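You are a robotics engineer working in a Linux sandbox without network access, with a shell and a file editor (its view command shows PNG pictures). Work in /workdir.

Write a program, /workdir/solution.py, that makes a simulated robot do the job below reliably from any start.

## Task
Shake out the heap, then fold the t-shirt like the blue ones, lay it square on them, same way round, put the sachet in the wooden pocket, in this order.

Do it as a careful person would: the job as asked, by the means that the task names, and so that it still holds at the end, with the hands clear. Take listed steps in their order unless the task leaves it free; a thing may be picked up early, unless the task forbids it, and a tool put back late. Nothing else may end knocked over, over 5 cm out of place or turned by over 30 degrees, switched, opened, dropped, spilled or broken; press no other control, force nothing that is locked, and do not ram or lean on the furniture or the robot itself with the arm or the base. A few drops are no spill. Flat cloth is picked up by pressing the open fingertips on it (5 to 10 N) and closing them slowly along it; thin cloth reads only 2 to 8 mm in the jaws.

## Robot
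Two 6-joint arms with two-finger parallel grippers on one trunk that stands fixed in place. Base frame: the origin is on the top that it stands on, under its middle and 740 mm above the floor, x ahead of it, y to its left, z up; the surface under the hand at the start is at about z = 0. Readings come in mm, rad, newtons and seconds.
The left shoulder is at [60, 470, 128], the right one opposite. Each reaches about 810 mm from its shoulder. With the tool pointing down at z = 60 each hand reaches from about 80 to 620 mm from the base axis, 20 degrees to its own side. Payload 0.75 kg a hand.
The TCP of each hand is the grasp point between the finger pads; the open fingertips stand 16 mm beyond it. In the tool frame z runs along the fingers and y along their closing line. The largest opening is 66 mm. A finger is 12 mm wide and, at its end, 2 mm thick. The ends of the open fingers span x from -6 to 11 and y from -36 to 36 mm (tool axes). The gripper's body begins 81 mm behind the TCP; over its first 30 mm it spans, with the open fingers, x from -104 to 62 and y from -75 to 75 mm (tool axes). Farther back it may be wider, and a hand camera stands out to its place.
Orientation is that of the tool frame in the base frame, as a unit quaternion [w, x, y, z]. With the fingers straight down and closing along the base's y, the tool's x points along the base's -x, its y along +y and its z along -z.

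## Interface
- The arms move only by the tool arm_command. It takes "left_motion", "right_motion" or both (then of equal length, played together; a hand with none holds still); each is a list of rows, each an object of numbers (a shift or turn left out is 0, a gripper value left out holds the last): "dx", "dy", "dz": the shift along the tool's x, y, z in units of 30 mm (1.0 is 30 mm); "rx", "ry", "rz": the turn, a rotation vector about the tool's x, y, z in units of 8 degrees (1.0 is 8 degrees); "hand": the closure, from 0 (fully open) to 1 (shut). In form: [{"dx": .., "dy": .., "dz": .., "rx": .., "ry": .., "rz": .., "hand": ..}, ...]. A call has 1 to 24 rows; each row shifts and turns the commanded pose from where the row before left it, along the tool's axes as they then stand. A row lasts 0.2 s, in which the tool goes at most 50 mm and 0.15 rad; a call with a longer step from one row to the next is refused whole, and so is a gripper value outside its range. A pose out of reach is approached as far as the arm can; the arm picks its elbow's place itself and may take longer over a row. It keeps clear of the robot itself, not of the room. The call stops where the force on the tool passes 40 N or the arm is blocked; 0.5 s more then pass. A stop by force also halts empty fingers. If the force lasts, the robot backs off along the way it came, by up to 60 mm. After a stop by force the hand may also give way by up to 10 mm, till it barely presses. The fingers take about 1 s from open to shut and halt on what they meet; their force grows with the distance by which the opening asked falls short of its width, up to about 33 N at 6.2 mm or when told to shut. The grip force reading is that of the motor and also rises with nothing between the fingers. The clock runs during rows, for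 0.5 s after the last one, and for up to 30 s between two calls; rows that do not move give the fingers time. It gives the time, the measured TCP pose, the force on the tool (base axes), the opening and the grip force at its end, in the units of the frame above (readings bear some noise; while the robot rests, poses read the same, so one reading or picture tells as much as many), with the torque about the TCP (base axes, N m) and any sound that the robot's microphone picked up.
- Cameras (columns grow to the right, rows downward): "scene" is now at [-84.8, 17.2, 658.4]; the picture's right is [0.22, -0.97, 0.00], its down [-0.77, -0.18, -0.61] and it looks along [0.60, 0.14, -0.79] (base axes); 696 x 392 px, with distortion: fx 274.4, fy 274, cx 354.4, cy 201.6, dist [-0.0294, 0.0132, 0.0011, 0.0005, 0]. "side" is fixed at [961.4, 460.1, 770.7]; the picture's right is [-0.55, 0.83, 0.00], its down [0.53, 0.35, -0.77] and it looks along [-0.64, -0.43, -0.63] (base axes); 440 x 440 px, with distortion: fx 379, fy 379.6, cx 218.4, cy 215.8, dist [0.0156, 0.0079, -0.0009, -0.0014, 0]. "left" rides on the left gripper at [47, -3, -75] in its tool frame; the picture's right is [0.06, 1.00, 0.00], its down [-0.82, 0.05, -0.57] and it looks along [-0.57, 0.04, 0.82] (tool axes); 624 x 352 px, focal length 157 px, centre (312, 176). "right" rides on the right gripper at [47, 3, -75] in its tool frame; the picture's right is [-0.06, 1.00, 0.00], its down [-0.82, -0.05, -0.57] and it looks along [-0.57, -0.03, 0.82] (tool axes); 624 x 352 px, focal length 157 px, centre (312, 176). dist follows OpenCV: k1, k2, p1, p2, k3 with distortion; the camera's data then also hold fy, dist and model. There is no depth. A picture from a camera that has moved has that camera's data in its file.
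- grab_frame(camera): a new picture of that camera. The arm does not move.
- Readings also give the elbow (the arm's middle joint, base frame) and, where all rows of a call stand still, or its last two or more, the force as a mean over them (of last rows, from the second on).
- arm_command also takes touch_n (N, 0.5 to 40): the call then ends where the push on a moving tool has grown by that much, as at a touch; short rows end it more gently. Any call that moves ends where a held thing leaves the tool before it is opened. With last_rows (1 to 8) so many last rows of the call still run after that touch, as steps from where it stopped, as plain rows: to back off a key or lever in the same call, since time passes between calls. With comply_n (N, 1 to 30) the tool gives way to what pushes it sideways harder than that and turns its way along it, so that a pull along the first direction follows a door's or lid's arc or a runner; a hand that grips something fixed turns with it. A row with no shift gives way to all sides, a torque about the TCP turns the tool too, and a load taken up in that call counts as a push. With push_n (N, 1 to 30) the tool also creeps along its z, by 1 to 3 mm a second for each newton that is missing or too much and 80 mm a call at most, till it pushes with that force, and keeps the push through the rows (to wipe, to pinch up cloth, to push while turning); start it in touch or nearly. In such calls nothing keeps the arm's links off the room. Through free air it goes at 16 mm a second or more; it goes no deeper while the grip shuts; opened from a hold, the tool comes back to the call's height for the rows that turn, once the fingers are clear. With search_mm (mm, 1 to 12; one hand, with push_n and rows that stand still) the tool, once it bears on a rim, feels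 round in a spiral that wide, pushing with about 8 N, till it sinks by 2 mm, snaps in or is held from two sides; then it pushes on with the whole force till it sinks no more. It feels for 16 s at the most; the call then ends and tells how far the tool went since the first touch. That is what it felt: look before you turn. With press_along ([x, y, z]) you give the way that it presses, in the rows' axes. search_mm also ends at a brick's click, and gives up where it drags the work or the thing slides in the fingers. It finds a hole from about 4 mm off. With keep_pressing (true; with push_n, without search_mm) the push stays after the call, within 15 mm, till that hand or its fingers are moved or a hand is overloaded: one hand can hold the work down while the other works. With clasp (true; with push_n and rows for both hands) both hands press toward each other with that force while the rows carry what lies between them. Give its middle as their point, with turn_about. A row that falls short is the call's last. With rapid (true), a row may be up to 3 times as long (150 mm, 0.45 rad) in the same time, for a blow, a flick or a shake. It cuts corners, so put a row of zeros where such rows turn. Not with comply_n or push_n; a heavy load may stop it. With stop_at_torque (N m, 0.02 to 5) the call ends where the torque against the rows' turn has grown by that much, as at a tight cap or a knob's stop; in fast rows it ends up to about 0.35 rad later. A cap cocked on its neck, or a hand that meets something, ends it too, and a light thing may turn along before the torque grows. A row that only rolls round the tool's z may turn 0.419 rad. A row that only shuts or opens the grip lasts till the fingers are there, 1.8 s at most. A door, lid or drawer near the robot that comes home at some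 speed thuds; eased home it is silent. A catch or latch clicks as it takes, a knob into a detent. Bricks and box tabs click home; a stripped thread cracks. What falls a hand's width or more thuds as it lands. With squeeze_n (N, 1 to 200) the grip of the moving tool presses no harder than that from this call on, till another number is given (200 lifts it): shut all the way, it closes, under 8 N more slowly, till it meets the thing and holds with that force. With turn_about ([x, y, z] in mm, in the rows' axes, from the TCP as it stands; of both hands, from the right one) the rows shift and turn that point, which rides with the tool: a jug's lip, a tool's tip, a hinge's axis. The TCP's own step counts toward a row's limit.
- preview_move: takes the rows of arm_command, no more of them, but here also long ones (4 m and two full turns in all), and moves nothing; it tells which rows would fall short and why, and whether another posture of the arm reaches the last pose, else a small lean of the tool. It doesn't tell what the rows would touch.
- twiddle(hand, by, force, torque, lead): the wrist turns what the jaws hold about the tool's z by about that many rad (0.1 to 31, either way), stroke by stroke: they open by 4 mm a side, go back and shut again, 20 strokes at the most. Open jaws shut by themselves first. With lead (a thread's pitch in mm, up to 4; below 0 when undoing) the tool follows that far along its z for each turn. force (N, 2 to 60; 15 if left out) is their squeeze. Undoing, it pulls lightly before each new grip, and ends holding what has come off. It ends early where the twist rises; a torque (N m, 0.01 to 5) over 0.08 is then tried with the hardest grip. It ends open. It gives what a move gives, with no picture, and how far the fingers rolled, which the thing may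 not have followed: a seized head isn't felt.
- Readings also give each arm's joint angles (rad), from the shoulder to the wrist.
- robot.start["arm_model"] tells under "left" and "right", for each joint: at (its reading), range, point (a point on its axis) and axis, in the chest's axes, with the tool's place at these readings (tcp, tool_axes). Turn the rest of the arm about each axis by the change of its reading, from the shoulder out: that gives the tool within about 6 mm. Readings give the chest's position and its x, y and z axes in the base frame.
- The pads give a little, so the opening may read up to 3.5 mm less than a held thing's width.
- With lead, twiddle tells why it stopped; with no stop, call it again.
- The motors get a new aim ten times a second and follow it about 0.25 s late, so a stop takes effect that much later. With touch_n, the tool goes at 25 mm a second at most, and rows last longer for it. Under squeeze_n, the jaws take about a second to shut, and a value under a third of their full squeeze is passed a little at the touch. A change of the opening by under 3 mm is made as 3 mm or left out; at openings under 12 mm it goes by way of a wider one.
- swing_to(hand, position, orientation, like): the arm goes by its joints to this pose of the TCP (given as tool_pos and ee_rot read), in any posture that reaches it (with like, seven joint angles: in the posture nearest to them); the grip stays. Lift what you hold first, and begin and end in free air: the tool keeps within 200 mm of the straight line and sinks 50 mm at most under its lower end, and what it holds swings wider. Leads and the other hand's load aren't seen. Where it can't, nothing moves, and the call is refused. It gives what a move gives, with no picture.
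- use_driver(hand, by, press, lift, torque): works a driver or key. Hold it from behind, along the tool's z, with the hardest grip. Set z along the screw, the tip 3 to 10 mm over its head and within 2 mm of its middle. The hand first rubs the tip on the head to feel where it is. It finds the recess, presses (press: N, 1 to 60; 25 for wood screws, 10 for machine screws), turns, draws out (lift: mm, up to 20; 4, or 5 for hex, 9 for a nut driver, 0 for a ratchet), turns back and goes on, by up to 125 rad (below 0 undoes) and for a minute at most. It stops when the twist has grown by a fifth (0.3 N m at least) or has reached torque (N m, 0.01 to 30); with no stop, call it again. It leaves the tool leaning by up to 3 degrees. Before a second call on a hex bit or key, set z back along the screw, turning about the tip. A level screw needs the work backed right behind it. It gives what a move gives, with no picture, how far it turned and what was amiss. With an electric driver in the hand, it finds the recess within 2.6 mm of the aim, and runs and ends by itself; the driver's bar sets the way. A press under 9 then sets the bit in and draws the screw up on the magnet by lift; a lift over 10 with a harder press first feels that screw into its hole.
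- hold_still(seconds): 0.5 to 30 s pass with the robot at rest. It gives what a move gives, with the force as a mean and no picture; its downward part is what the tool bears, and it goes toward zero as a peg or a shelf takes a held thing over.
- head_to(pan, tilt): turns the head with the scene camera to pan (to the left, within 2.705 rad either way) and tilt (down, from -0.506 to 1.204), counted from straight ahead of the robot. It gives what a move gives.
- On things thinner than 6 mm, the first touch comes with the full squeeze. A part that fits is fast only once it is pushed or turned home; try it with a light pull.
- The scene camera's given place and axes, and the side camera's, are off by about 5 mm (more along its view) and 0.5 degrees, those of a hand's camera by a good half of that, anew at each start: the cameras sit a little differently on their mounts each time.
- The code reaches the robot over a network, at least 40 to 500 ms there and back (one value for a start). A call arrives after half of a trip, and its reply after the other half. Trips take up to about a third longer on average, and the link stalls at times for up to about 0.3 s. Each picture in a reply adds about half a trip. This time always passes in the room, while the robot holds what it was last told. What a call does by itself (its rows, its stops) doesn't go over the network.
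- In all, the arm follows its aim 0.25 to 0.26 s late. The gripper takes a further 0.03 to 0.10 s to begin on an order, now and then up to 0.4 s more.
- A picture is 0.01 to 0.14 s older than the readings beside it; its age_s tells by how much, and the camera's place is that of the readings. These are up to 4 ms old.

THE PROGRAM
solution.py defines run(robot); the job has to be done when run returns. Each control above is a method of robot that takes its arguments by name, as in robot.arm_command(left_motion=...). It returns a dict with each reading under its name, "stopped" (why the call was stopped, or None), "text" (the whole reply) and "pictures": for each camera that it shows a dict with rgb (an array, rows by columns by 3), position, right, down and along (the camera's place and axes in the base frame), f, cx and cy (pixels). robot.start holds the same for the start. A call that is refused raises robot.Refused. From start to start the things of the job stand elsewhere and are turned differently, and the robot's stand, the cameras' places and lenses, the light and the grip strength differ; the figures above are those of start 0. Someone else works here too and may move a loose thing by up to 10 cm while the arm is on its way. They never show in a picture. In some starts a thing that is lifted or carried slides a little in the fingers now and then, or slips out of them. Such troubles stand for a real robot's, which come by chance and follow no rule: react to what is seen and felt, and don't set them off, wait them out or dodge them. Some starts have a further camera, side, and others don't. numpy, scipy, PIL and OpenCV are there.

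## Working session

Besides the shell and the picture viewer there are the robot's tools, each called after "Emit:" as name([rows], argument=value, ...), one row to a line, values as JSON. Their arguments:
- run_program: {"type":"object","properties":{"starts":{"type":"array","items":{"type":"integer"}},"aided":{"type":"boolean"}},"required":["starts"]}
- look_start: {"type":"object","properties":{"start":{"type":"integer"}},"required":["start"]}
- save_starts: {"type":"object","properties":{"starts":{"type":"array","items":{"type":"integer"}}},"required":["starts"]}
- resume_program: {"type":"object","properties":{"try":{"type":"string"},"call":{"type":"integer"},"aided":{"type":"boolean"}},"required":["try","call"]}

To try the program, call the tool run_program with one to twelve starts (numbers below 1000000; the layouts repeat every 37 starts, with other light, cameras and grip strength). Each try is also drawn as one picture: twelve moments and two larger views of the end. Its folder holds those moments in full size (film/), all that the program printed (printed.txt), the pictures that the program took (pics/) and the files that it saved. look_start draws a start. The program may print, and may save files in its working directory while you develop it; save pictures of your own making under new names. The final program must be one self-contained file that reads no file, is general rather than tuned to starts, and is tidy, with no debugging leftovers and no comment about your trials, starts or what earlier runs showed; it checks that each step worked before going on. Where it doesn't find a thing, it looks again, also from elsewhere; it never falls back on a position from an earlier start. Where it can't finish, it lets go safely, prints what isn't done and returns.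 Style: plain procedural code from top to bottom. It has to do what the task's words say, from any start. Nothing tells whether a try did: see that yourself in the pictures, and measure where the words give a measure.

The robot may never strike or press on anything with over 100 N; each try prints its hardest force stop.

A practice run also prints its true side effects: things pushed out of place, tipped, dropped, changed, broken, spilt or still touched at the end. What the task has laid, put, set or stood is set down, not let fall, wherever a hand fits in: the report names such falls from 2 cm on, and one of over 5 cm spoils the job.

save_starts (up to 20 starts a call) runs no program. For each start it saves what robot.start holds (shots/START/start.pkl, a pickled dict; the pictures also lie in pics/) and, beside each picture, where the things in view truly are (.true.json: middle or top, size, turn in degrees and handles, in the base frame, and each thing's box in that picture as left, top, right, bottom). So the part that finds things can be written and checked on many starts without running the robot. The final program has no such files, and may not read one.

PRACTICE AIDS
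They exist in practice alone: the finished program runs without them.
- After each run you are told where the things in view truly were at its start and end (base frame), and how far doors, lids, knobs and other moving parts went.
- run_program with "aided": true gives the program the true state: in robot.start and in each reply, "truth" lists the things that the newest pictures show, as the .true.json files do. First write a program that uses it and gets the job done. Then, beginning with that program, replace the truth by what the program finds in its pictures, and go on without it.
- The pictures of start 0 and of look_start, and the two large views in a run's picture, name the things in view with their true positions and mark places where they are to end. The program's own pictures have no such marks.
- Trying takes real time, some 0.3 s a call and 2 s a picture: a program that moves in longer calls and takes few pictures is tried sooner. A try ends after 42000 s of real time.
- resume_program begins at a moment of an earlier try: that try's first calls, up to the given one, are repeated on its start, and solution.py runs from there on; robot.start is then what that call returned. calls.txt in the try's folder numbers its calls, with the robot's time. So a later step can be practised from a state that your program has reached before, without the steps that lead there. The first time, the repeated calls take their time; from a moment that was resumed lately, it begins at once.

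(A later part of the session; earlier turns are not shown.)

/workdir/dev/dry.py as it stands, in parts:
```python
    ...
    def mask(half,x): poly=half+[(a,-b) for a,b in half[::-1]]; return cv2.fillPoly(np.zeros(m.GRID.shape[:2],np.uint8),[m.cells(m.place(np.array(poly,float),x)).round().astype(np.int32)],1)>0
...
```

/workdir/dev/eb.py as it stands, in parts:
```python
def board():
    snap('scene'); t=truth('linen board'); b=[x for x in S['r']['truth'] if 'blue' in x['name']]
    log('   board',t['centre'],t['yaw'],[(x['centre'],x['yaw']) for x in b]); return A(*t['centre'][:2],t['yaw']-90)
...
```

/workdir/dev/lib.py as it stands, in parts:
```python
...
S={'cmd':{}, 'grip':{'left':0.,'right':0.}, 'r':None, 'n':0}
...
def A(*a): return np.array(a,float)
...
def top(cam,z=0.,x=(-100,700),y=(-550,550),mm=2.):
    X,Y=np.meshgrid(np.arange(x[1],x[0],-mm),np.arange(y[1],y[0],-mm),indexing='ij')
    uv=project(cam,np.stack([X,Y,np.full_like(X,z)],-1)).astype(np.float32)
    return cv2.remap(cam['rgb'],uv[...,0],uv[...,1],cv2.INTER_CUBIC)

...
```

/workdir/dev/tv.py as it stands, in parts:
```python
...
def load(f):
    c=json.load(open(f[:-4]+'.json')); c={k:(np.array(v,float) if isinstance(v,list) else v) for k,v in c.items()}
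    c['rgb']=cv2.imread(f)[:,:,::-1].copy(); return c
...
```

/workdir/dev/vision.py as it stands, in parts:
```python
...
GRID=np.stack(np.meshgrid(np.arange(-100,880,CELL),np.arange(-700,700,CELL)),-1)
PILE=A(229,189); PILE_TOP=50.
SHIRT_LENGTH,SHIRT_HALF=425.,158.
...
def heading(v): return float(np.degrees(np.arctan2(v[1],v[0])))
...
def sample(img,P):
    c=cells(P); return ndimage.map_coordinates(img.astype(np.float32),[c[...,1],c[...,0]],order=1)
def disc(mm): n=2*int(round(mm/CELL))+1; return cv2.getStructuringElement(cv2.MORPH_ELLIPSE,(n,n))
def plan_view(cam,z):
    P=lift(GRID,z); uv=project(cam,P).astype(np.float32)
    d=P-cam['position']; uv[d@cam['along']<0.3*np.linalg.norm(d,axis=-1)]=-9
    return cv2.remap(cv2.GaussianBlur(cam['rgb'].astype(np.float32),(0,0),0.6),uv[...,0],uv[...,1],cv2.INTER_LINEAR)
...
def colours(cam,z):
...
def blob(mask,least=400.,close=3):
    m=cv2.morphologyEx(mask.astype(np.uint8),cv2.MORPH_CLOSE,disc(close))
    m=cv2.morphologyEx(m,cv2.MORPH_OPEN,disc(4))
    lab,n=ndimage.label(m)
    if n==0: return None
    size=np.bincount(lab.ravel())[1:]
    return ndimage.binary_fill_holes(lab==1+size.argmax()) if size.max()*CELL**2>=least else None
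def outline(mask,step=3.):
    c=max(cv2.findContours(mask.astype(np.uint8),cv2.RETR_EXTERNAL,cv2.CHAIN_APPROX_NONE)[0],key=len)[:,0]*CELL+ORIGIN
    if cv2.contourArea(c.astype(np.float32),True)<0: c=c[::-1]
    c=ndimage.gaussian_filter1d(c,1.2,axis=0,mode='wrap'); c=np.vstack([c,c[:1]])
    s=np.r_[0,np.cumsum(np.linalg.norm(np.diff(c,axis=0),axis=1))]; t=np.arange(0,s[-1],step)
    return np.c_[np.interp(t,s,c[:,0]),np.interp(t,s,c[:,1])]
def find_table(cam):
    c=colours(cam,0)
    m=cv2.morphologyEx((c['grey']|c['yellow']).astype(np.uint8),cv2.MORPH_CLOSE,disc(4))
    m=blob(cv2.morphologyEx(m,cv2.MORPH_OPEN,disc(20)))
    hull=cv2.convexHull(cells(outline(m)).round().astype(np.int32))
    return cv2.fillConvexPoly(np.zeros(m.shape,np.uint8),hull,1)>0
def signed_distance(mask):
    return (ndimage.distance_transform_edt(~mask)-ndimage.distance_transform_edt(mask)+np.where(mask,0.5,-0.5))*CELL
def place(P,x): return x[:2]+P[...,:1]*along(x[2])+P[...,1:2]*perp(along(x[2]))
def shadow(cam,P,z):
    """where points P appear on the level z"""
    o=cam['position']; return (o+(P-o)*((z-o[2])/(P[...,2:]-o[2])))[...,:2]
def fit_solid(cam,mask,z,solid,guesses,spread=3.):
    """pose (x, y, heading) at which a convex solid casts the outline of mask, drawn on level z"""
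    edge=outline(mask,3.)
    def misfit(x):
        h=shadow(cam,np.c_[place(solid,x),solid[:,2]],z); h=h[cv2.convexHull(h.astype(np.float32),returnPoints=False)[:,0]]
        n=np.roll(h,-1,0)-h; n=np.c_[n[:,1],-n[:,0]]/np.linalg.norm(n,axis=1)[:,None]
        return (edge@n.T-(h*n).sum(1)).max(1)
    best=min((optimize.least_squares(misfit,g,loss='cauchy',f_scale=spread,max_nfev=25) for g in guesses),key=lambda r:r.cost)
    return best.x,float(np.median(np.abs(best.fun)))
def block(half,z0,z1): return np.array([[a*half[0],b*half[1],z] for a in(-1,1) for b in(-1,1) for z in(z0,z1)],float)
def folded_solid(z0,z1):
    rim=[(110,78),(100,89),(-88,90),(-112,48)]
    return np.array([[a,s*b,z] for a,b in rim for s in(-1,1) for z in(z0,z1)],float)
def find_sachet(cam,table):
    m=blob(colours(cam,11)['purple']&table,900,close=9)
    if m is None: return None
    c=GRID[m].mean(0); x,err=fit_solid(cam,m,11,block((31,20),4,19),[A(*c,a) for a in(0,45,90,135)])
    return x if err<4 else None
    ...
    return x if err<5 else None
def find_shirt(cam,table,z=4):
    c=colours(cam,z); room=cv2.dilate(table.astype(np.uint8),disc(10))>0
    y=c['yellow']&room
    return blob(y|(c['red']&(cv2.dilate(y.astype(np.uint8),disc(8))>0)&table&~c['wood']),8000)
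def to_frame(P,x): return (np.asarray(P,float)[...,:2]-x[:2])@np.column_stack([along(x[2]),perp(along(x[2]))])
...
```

View /workdir/view/a.png

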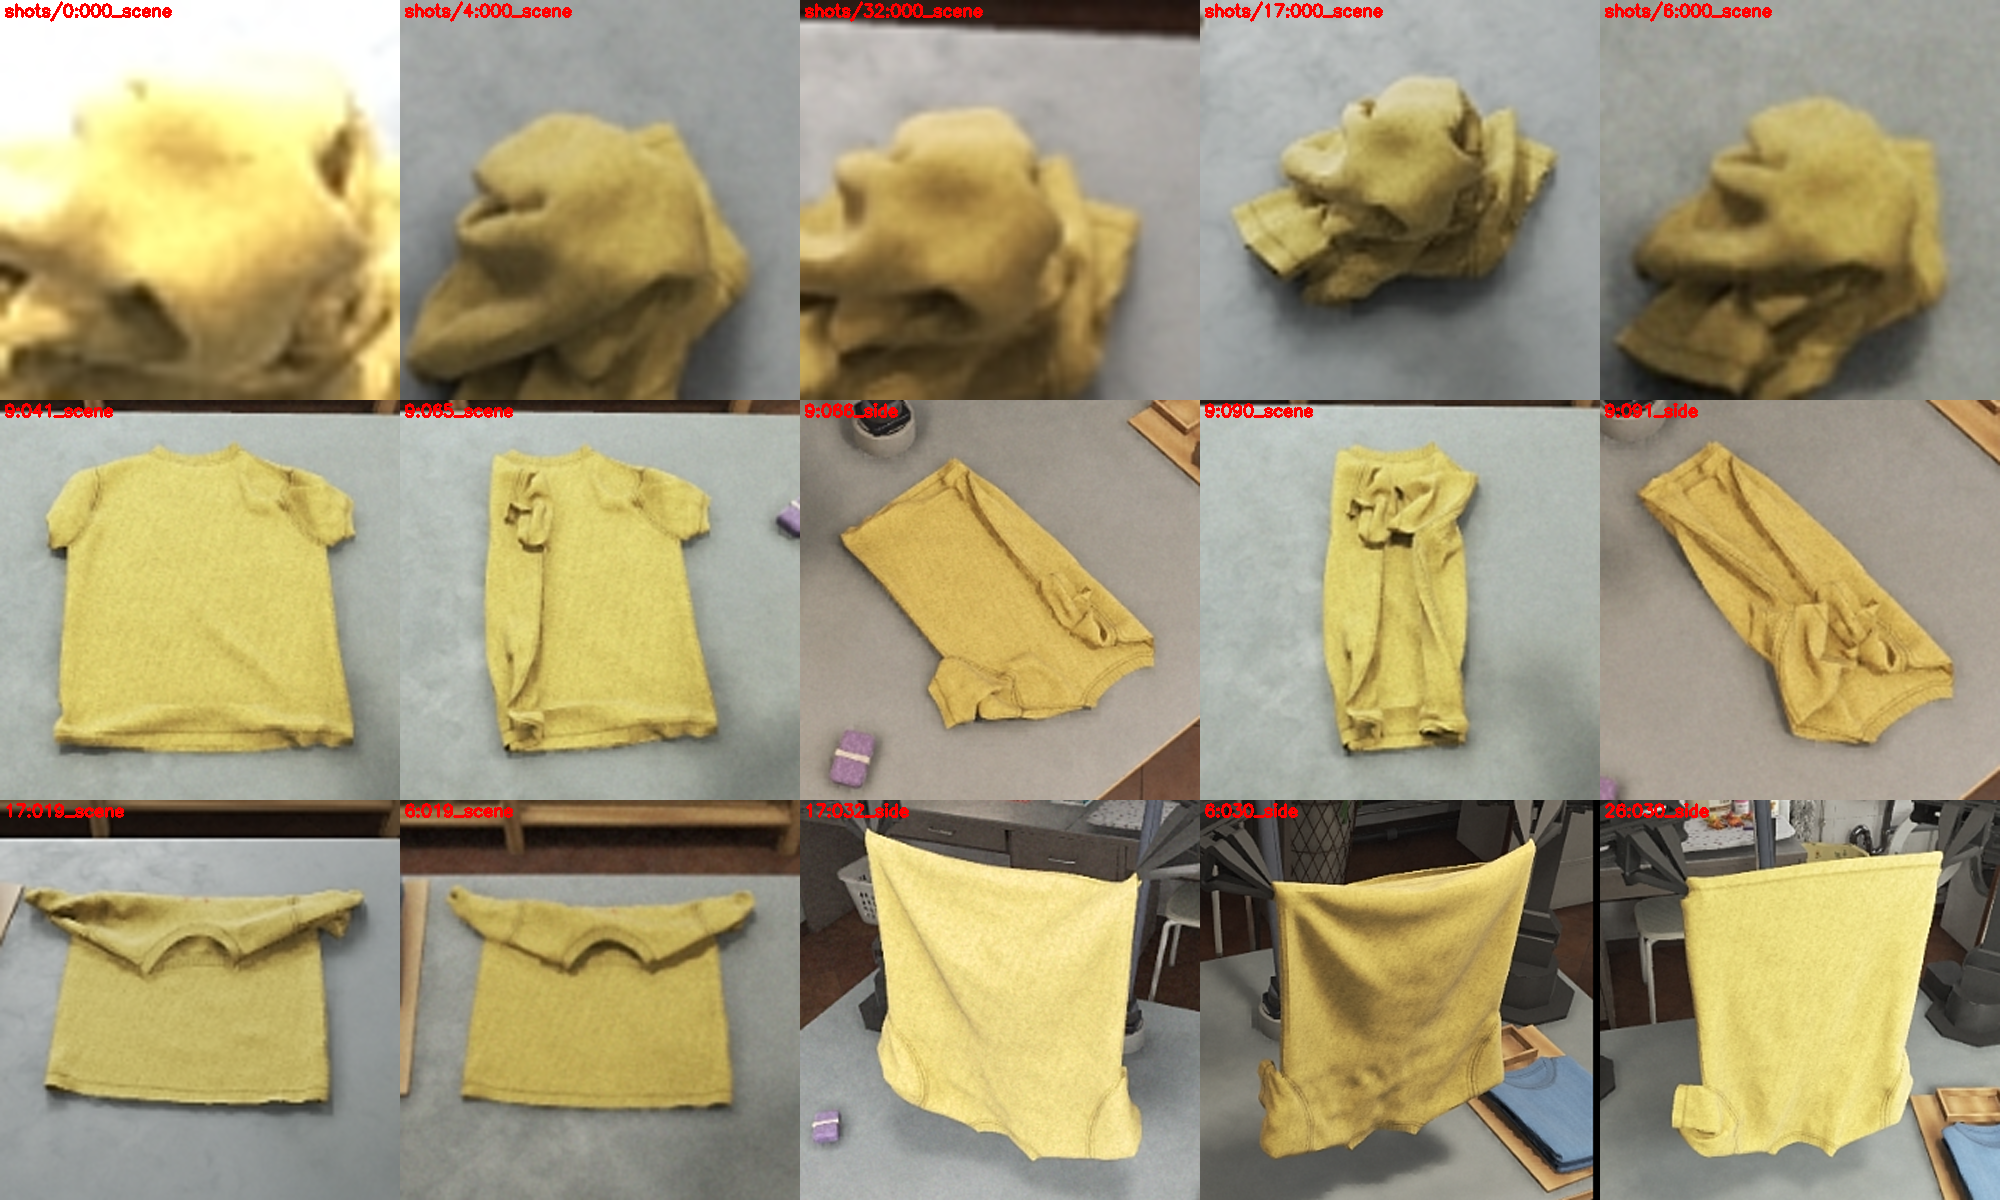

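```bash
cd /workdir
cp dev/vision.py dev/vision2.py && python3 - <<'E'
s=open('/workdir/dev/vision.py').read()
a=s.index('def fit_solid'); b=s.index('def block')
s=s[:a]+'''def fit_solid(cam,edge,z,solid,guesses,spread=3.):
    """pose (x, y, heading) at which the outline of a convex solid, drawn on level z, runs through the points of edge"""
    def misfit(x):
        h=shadow(cam,np.c_[place(solid,x),solid[:,2]],z); h=h[cv2.convexHull(h.astype(np.float32),returnPoints=False)[:,0]]
        n=np.roll(h,-1,0)-h; n=np.c_[n[:,1],-n[:,0]]/np.linalg.norm(n,axis=1)[:,None]
        return (edge@n.T-(h*n).sum(1)).max(1)
    best=min((optimize.least_squares(misfit,g,loss='cauchy',f_scale=spread,max_nfev=30) for g in guesses),key=lambda r:r.cost)
    return best.x,float(np.median(np.abs(best.fun)))
def free_edge(mask,hidden,gap=7):
    """the points of a mask's outline that do not border on what may hide more of it"""
    edge=outline(mask); return edge[sample(cv2.dilate(hidden.astype(np.uint8),disc(gap)),edge)<0.5]
'''+s[b:]
a=s.index('def find_sachet'); b=s.index('def find_shirt')
s=s[:a]+'''def find_sachet(cam,room):
    c=colours(cam,11); m=blob(c['purple']&c['seen']&room,700,close=9)
    edge=[] if m is None else free_edge(m,~c['seen'],3)
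    if len(edge)<25: return None
    x,err=fit_solid(cam,edge,11,block((31,20),4,19),[A(*GRID[m].mean(0),a) for a in(0,45,90,135)])
    return x if err<4 else None
def find_board(cam,room,guess=None):
    """pose of the board: the middle of its pocket and the heading from there to the pile"""
    c=colours(cam,4); wood=blob(c['wood']&c['seen']&room,3500,close=5)
    if wood is None: return None
    cloth=cv2.morphologyEx((c['blue']|c['yellow']).astype(np.uint8),cv2.MORPH_OPEN,disc(5))>0
    if guess is None:
        mid=GRID[np.unravel_index(signed_distance(wood).argmin(),wood.shape)]
        pile=GRID[cloth&(np.linalg.norm(GRID-mid,axis=-1)<330)&~(c['yellow']&~room)]
        guesses=[A(*mid,a) for a in range(-60,61,20)]
    else: guesses=[guess+A(0,0,a) for a in(-8,0,8)]
    edge=free_edge(wood,cloth|~c['seen']|~room)
    edge=edge[sample(cv2.dilate(cv2.morphologyEx(c['grey'].astype(np.uint8),cv2.MORPH_OPEN,disc(3)),disc(10)),edge)>0.5]
    if len(edge)<40: return None
    x,err=fit_solid(cam,edge,4,block(BOARD/2,0,6)+A(POCKET,0,0),guesses,2.)
    return x if err<3 else None
def find_pile(cam,board):
    """pose of the pile: its middle and the heading from its collar to its far end"""
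    guess=A(*place(A(POCKET+48,0),board),board[2]); c=colours(cam,42)
    blue=blob(c['blue']&(np.linalg.norm(GRID-guess[:2],axis=-1)<190),20000)
    if blue is None: return guess
    x,err=fit_solid(cam,free_edge(blue,~c['seen']),42,folded_solid(40,43),[guess])
    return x if err<5 and np.linalg.norm(x[:2]-guess[:2])<30 else guess
'''+s[b:]
s=s.replace("PILE=A(229,189); PILE_TOP=50.","PILE=A(229,189); PILE_TOP=50.; BOARD=A(340,230); POCKET=129.")
open('/workdir/dev/vision.py','w').write(s)
E
cat > dev/t5.py <<'E'
import sys,glob; sys.path.insert(0,'/workdir/dev')
from tv import *
exec(open('/workdir/dev/vision.py').read())
from multiprocessing import Pool
def one(f):
    s=int(f.split('/pics')[0].split('start')[-1].split('/')[-1])%37
    T=json.load(open(f'shots/{s}/pics/000_scene.true.json'))['things']
    g=lambda n:[x for x in T if x['name']==n]
    cam=load(f); t0=time.time(); table=find_table(cam); b=find_board(cam,table); t1=time.time()-t0
    if b is None or not g('wooden pocket'): return f'{f} {b}'
    pk=g('wooden pocket')[0]; tb=A(*pk['top'][:2],pk['yaw']-90); p=find_pile(cam,b); bl=max(g('folded blue t-shirt'),key=lambda x:x['centre'][2]); tp=A(*bl['centre'][:2],bl['yaw']-90)
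    return f"{f[-34:]} board {np.round(to_frame(b,tb))} {b[2]-tb[2]:.1f}  pile {np.round(to_frame(p,tp))} {p[2]-tp[2]:.1f}  true pile on board {np.round(to_frame(tp,tb))} {tp[2]-tb[2]:.0f}  {t1:.1f}s"
fs=[sorted(glob.glob(r+'/pics/*_scene.png'))[k] for r in sorted(glob.glob('runs/010*')) for k in(1,3,-1)]
if len(sys.argv)>1: fs=[f'shots/{s}/pics/000_scene.png' for s in range(37)]
with Pool(8) as p: print('\n'.join(p.map(one,fs)))
E
python3 dev/t5.py; python3 dev/t5.py all
```

```text
uns/010_start15/pics/003_scene.png board [ 6. -1.] 0.3  pile [-2. -1.] 1.3  true pile on board [178.  -2.] 1  2.4s
uns/010_start15/pics/037_scene.png board [ 6. -1.] 0.3  pile [-2. -2.] 1.7  true pile on board [178.  -2.] 1  1.5s
uns/010_start15/pics/118_scene.png board [ 6. -1.] 0.2  pile [4. 2.] -0.8  true pile on board [178.  -2.] 1  2.2s
uns/010_start17/pics/003_scene.png board [2. 0.] 0.2  pile [ 2. -6.] -2.1  true pile on board [177.  -2.] 1  2.3s
uns/010_start17/pics/036_scene.png board [ 2. -0.] 0.3  pile [ 2. -6.] -1.9  true pile on board [177.  -2.] 1  2.8s
uns/010_start17/pics/128_scene.png board [2. 1.] 0.2  pile [2. 4.] -0.8  true pile on board [177.  -2.] 1  2.5s
uns/010_start20/pics/003_scene.png board [-2.  6.] -0.4  pile [-12.  10.] 2.8  true pile on board [177.  -4.] 0  1.4s
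uns/010_start20/pics/034_scene.png board [-2.  6.] -0.5  pile [-12.  10.] 2.9  true pile on board [177.  -4.] 0  2.0s
uns/010_start20/pics/093_scene.png board [-2.  6.] -0.3  pile [-3.  9.] -0.3  true pile on board [177.  -4.] 0  2.6s
uns/010_start21/pics/003_scene.png board [-3. 11.] 0.9  pile [-8. 11.] 2.0  true pile on board [177.  -1.] 1  1.6s
uns/010_start21/pics/034_scene.png board [-3. 11.] 1.0  pile [-9. 11.] 2.0  true pile on board [177.  -1.] 1  1.7s
uns/010_start21/pics/117_scene.png board [-2. 11.] 1.0  pile [-2. 15.] -0.0  true pile on board [177.  -1.] 1  1.9s
uns/010_start26/pics/003_scene.png board [2. 5.] 0.2  pile [-4.  6.] 2.0  true pile on board [177.  -3.] 0  2.1s
uns/010_start26/pics/034_scene.png board [2. 5.] 0.1  pile [-4.  6.] 2.0  true pile on board [177.  -3.] 0  2.2s
uns/010_start26/pics/118_scene.png board [2. 5.] 0.3  pile [3. 9.] 0.3  true pile on board [177.  -3.] 0  2.8s
uns/010_start27/pics/003_scene.png board [-433. -997.] -13.8  pile [ -456. -1030.] -14.8  true pile on board [177.  -2.] 1  2.7s
runs/010_start27/pics/032_scene.png None
uns/010_start27/pics/116_scene.png board [-435. -996.] -14.0  pile [ -458. -1029.] -15.0  true pile on board [177.  -2.] 1  1.5s
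runs/010_start30/pics/003_scene.png None
runs/010_start30/pics/035_scene.png None
runs/010_start30/pics/100_scene.png None
uns/010_start32/pics/003_scene.png board [-1. -8.] 0.3  pile [-10.  -8.] 1.6  true pile on board [177.  -3.] 0  2.1s
uns/010_start32/pics/034_scene.png board [-1. -8.] 0.5  pile [-10.  -8.] 1.7  true pile on board [177.  -3.] 0  1.7s
uns/010_start32/pics/117_scene.png board [-1. -8.] 360.3  pile [-1. -4.] 360.3  true pile on board [177.  -3.] 0  1.8s
runs/010_start4/pics/003_scene.png board [-8. -1.] -0.5  pile [-12.  -1.] 1.8  true pile on board [178.  -5.] 0  1.5s
runs/010_start4/pics/034_scene.png board [-8. -1.] -0.5  pile [-12.  -1.] 1.7  true pile on board [178.  -5.] 0  1.2s
runs/010_start4/pics/116_scene.png board [-8. -2.] -0.5  pile [-9.  1.] -0.5  true pile on board [178.  -5.] 0  2.6s
runs/010_start5/pics/003_scene.png board [ 2. 11.] -0.7  pile [-1.  5.] -1.0  true pile on board [177.  -4.] 0  1.8s
runs/010_start5/pics/034_scene.png board [ 2. 10.] -0.7  pile [-1.  6.] -0.8  true pile on board [177.  -4.] 0  2.3s
runs/010_start5/pics/113_scene.png board [ 2. 11.] -0.1  pile [ 2. 14.] -0.1  true pile on board [177.  -4.] 0  1.6s
runs/010_start6/pics/003_scene.png board [3. 4.] 0.2  pile [-0.  5.] 2.7  true pile on board [177.  -2.] 1  2.5s
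runs/010_start6/pics/034_scene.png board [3. 5.] 0.1  pile [-0.  5.] 2.0  true pile on board [177.  -2.] 1  1.2s
runs/010_start6/pics/108_scene.png board [3. 4.] 0.3  pile [3. 7.] -0.7  true pile on board [177.  -2.] 1  1.6s
runs/010_start9/pics/003_scene.png board [  -77. -1113.] -0.2  pile [  -97. -1109.] -1.2  true pile on board [178.  -3.] 1  0.5s
runs/010_start9/pics/037_scene.png board [  187. -1114.] -180.2  pile [ -187. -1107.] -181.2  true pile on board [178.  -3.] 1  1.0s
runs/010_start9/pics/097_scene.png board [ 263. -696.] -810.6  pile [  68. -871.] -811.6  true pile on board [178.  -3.] 1  1.1s
shots/0/pics/000_scene.png board [10.  2.] 0.6  pile [11. -2.] -0.7  true pile on board [178.  -2.] 1  1.8s
shots/1/pics/000_scene.png board [-4. -2.] -0.1  pile [-6. -6.] -0.8  true pile on board [178.  -4.] 0  1.8s
shots/2/pics/000_scene.png board [9. 8.] 0.0  pile [8. 8.] 1.0  true pile on board [178.  -2.] 1  2.0s
shots/3/pics/000_scene.png board [-5.  6.] 1.0  pile [-9. 13.] 2.9  true pile on board [177.  -2.] 1  1.9s
shots/4/pics/000_scene.png board [-7.  1.] -0.6  pile [-9.  1.] 1.7  true pile on board [178.  -5.] 0  1.8s
shots/5/pics/000_scene.png board [ 2. 14.] -0.5  pile [ 2. 16.] -0.5  true pile on board [177.  -4.] 0  1.7s
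shots/6/pics/000_scene.png board [3. 5.] 0.2  pile [0. 6.] 2.4  true pile on board [177.  -2.] 1  1.6s
shots/7/pics/000_scene.png board [-2. -8.] -0.7  pile [-3. -7.] -0.7  true pile on board [177.  -3.] 0  1.8s
shots/8/pics/000_scene.png board [ 2. -8.] 0.7  pile [ 1. -4.] -0.3  true pile on board [178.  -2.] 1  2.1s
shots/9/pics/000_scene.png board [1. 7.] -0.3  pile [-2.  6.] 0.0  true pile on board [178.  -3.] 1  1.8s
shots/10/pics/000_scene.png board [-4. -6.] 0.4  pile [ -6. -12.] -0.1  true pile on board [177.  -2.] 1  2.1s
shots/11/pics/000_scene.png board [ 1. -4.] -0.0  pile [-4. -4.] 4.0  true pile on board [177.  -4.] 0  1.9s
shots/12/pics/000_scene.png board [-1. -1.] 0.2  pile [-6.  2.] 2.1  true pile on board [177.  -2.] 1  1.9s
shots/13/pics/000_scene.png board [-1. -2.] 1.1  pile [-1.  3.] 0.1  true pile on board [177.  -1.] 1  1.8s
shots/14/pics/000_scene.png board [-6.  5.] 1.1  pile [-12.   4.] 4.2  true pile on board [177.  -1.] 1  2.2s
shots/15/pics/000_scene.png board [ 6. -0.] 0.2  pile [ 1. -2.] 3.4  true pile on board [178.  -2.] 1  1.7s
shots/16/pics/000_scene.png board [5. 2.] 0.3  pile [-2.  6.] 1.9  true pile on board [177.  -2.] 1  1.9s
shots/17/pics/000_scene.png board [ 1. -1.] 0.1  pile [ 1. -8.] -2.7  true pile on board [177.  -2.] 1  1.6s
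shots/18/pics/000_scene.png board [-3. 13.] 1.0  pile [-4. 17.] 0.0  true pile on board [178.  -1.] 1  1.8s
shots/19/pics/000_scene.png board [ 0. 12.] 0.2  pile [ 1. 12.] 0.7  true pile on board [177.  -2.] 1  2.0s
shots/20/pics/000_scene.png board [-4.  5.] -0.4  pile [-15.  10.] 2.8  true pile on board [177.  -4.] 0  1.6s
shots/21/pics/000_scene.png board [-4. 10.] 1.0  pile [-10.  10.] 1.5  true pile on board [177.  -1.] 1  2.2s
shots/22/pics/000_scene.png board [ 1. -3.] 0.4  pile [ 1. -1.] -0.6  true pile on board [177.  -2.] 1  1.7s
shots/23/pics/000_scene.png board [-4. -4.] 0.9  pile [-4. -0.] -0.1  true pile on board [177.  -1.] 1  1.8s
shots/24/pics/000_scene.png board [11.  3.] 0.6  pile [7. 2.] 1.0  true pile on board [177.  -1.] 1  1.7s
shots/25/pics/000_scene.png board [4. 1.] 0.7  pile [ 3. -1.] 3.0  true pile on board [178.  -1.] 1  1.6s
shots/26/pics/000_scene.png board [3. 5.] -0.0  pile [3. 8.] -0.0  true pile on board [177.  -3.] 0  1.8s
shots/27/pics/000_scene.png board [-1. -4.] 1.1  pile [-1.  1.] 0.1  true pile on board [177.  -2.] 1  1.7s
shots/28/pics/000_scene.png board [1. 2.] 0.0  pile [1. 6.] -1.0  true pile on board [177.  -3.] 1  1.8s
shots/29/pics/000_scene.png board [-5. -4.] -0.0  pile [-6. -7.] -0.9  true pile on board [177.  -2.] 1  1.9s
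shots/30/pics/000_scene.png board [ 0. -9.] 360.7  pile [ -3. -11.] 359.9  true pile on board [177.  -2.] 1  1.8s
shots/31/pics/000_scene.png board [6. 2.] 0.1  pile [7. 2.] 1.0  true pile on board [177.  -3.] 1  1.9s
shots/32/pics/000_scene.png board [ 1. -7.] 0.3  pile [  1. -12.] -2.3  true pile on board [177.  -3.] 0  1.1s
shots/33/pics/000_scene.png board [5. 8.] 0.2  pile [6. 9.] 2.5  true pile on board [177.  -3.] 0  0.6s
shots/34/pics/000_scene.png board [9. 5.] 0.3  pile [9. 5.] 1.5  true pile on board [178.  -1.] 1  0.8s
shots/35/pics/000_scene.png board [-9. -0.] 0.6  pile [-12.  -3.] -0.1  true pile on board [178.  -2.] 1  0.4s
shots/36/pics/000_scene.png board [-2. -4.] 1.0  pile [-3. -5.] -0.1  true pile on board [178.  -2.] 1  0.9s
```

```bash
cd /workdir && python3 - <<'E'
s=open('/workdir/dev/vision.py').read()
a=s.index('def find_board'); b=s.index('def find_shirt')
s=s[:a]+'''def find_board(cam,near=None):
    """pose of the board: the middle of its pocket and the heading from there to the pile"""
    c=colours(cam,4); wood=c['wood']&c['seen']
    if near is None:
        blue=blob(c['blue']&grown(S['table'],60),15000)
        if blue is None: return None
        mid=GRID[blue].mean(0); wood=blob(wood&grown(S['table'],6)&(np.linalg.norm(GRID-mid,axis=-1)<300),3500,5)
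        if wood is None: return None
        pocket=GRID[np.unravel_index(signed_distance(wood).argmin(),wood.shape)]; near=A(*pocket,heading(mid-pocket))
    else: wood=blob(wood&(np.linalg.norm(GRID-place(A(70,0),near),axis=-1)<290)&grown(S['table'],6),3000,5)
    if wood is None: return None
    edge=free_edge(wood,solid_part(c['blue']|c['yellow'],5)|~c['seen'])
    edge=edge[sample(grown(solid_part(c['grey'],3),10),edge)>0.5]
    if len(edge)<40: return None
    x,err=fit_solid(cam,edge,4,block(BOARD/2,0,6)+A(POCKET,0,0),[near+A(0,0,a) for a in(-15,0,15)],2.)
    return x if err<3 and abs(x[2]-near[2])<40 else None
def pile_on(board): return A(*place(A(PILE_AHEAD,-2),board),board[2])
def find_pile(cam,board):
    """pose of the pile: its middle and the heading from its collar to its far end"""
    guess=pile_on(board); c=colours(cam,42)
    blue=blob(c['blue']&(np.linalg.norm(GRID-guess[:2],axis=-1)<230),25000)
    if blue is None: return guess
    x,err=fit_solid(cam,free_edge(blue,~c['seen']),42,folded_solid(40,43),[guess])
    return x if err<4 and np.linalg.norm(x[:2]-guess[:2])>20 else guess
'''+s[b:]
s=s.replace("POCKET=129.","POCKET=129.; PILE_AHEAD=177.")
s=s.replace("def plan_view",'''def grown(mask,mm): return cv2.dilate(mask.astype(np.uint8),disc(mm))>0
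def solid_part(mask,mm): return cv2.morphologyEx(mask.astype(np.uint8),cv2.MORPH_OPEN,disc(mm))>0
def plan_view''',1)
s=s.replace("sample(cv2.dilate(hidden.astype(np.uint8),disc(gap)),edge)","sample(grown(hidden,gap),edge)")
open('/workdir/dev/vision.py','w').write(s)
t=open('/workdir/dev/t5.py').read()
t=t.replace("table=find_table(cam); b=find_board(cam,table)","S['table']=find_table(cam); pk=g('wooden pocket')[0]; t0=time.time(); b=find_board(cam,A(*pk['top'][:2],pk['yaw']-90)+A(15,-15,6) if int(f.split('/')[-1][:3])>80 else None)").replace("Pool(8)","Pool(3)")
t=t.replace("""  true pile on board {np.round(to_frame(tp,tb))} {tp[2]-tb[2]:.0f}""","")
open('/workdir/dev/t5.py','w').write(t)
E
export OMP_NUM_THREADS=1; python3 dev/t5.py | awk '{printf "%s%s", $0, (NR%2?"  |  ":"\n")}' | sed -e 's/uns.010_//g' -e 's/.pics.//g' -e 's/_scene.png//g'; python3 dev/t5.py all | grep -E "None|board \[ ?-?[0-9]{2,}\.|[0-9]{2}\.\] " | cut -c1-90
cat > dev/cm.py <<'E'
"""cm.py z file.. : colour classes in plan view"""
import sys; sys.path.insert(0,'/workdir/dev')
from tv import *
exec(open('/workdir/dev/vision.py').read())
out=[]
for f in sys.argv[2:]:
    cam=load(f); c=colours(cam,float(sys.argv[1])); im=plan_view(cam,float(sys.argv[1])).astype(np.uint8); m=np.zeros_like(im)
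    for k,col in dict(grey=(128,128,128),wood=(200,100,30),blue=(50,100,255),yellow=(255,255,0),purple=(200,0,200),red=(255,0,0)).items(): m[c[k]]=col
    if 'scene' in f:
        t=find_table(cam); m[grown(t,2)&~t]=(0,255,0)
    out.append(np.vstack([x.transpose(1,0,2)[::-1,::-1] for x in(im,m)]))
cv2.imwrite('/workdir/view/a.png',np.hstack(out)[:,:,::-1])
E
python3 dev/cm.py 4 runs/010_start{27,9,30}/pics/003_scene.png
```

```text
start15003 board [ 6. -1.] 0.3  pile [4. 0.] -0.7  0.4s  |  start15037 board [ 6. -1.] 0.3  pile [4. 0.] -0.7  0.5s
start15118 board [ 6. -1.] 0.2  pile [4. 0.] -0.8  0.3s  |  start17003 board [2. 0.] 0.2  pile [2. 1.] -0.8  0.3s
start17036 board [ 2. -0.] 0.3  pile [2. 1.] -0.7  0.4s  |  start17128 board [2. 1.] 0.2  pile [2. 2.] -0.8  0.2s
start20003 board [-2.  6.] -0.4  pile [-3.  7.] -0.4  0.5s  |  start20034 board [-2.  6.] -0.5  pile [-3.  7.] -0.5  0.5s
start20093 board [-2.  6.] -0.3  pile [-3.  7.] -0.3  0.2s  |  start21003 board [-3. 11.] 0.9  pile [-3. 13.] -0.1  0.5s
start21034 board [-3. 11.] 1.0  pile [-3. 13.] -0.0  0.5s  |  start21117 board [-2. 11.] 1.0  pile [-2. 13.] -0.0  0.3s
start26003 board [2. 5.] 0.2  pile [3. 7.] 0.2  0.3s  |  start26034 board [2. 5.] 0.1  pile [2. 7.] 0.1  0.2s
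start26118 board [2. 5.] 0.3  pile [3. 7.] 0.3  0.2s  |  start27003 board [-3. -2.] 1.1  pile [-3.  2.] 0.1  0.5s
start27032 board [-3. -2.] 1.1  pile [-3.  2.] 0.1  0.5s  |  start27116 board [-3. -2.] 1.1  pile [-3.  2.] 0.1  0.3s
start30003 board [ 1. -7.] 0.5  pile [ 1. -5.] -0.5  0.2s  |  start30035 board [ 1. -6.] 0.4  pile [ 1. -5.] -0.6  0.2s
start30100 board [ 1. -6.] 0.4  pile [ 1. -5.] -0.6  0.2s  |  start32003 board [-1. -8.] 0.3  pile [-1. -6.] 0.3  0.5s
start32034 board [-1. -8.] 0.5  pile [-1. -6.] 0.5  0.5s  |  start32117 board [-1. -8.] 0.3  pile [-1. -6.] 0.3  0.3s
rstart4003 board [-8. -1.] -0.5  pile [-9. -0.] -0.5  0.3s  |  rstart4034 board [-8. -1.] -0.5  pile [-9. -0.] -0.5  0.3s
rstart4116 board [-8. -2.] -0.5  pile [-9. -1.] -0.5  0.2s  |  rstart5003 board [ 2. 11.] -0.7  pile [ 2. 10.] -0.7  0.5s
rstart5034 board [ 2. 10.] -0.7  pile [ 2. 10.] -0.7  0.4s  |  rstart5113 board [ 2. 11.] -0.1  pile [ 2. 12.] -0.1  0.3s
rstart6003 board [3. 4.] 0.2  pile [3. 5.] -0.8  0.3s  |  rstart6034 board [3. 5.] 0.1  pile [3. 5.] -0.9  0.3s
rstart6108 board [3. 4.] 0.3  pile [3. 5.] -0.7  0.2s  |  rstart9003 board [5. 7.] -0.4  pile [4. 7.] -1.4  0.5s
rstart9037 board [5. 8.] -0.5  pile [4. 7.] -1.5  0.2s  |  rstart9097 board [5. 8.] -0.4  pile [4. 7.] -1.4  0.2s
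shots/0/pics/000_scene.png board [10.  2.] 0.6  pile [9. 4.] -0.4  0.3s
shots/5/pics/000_scene.png board [ 2. 14.] -0.5  pile [ 2. 14.] -0.5  0.4s
shots/18/pics/000_scene.png board [-3. 13.] 1.0  pile [-4. 15.] 0.0  0.4s
shots/19/pics/000_scene.png board [ 0. 12.] 0.2  pile [ 0. 13.] -0.8  0.4s
shots/21/pics/000_scene.png board [-4. 10.] 1.0  pile [-4. 12.] -0.0  0.2s
shots/24/pics/000_scene.png board [11.  3.] 0.6  pile [11.  4.] -0.4  0.4s
shots/33/pics/000_scene.png board [5. 8.] 0.2  pile [ 5. 10.] 0.2  0.3s
```

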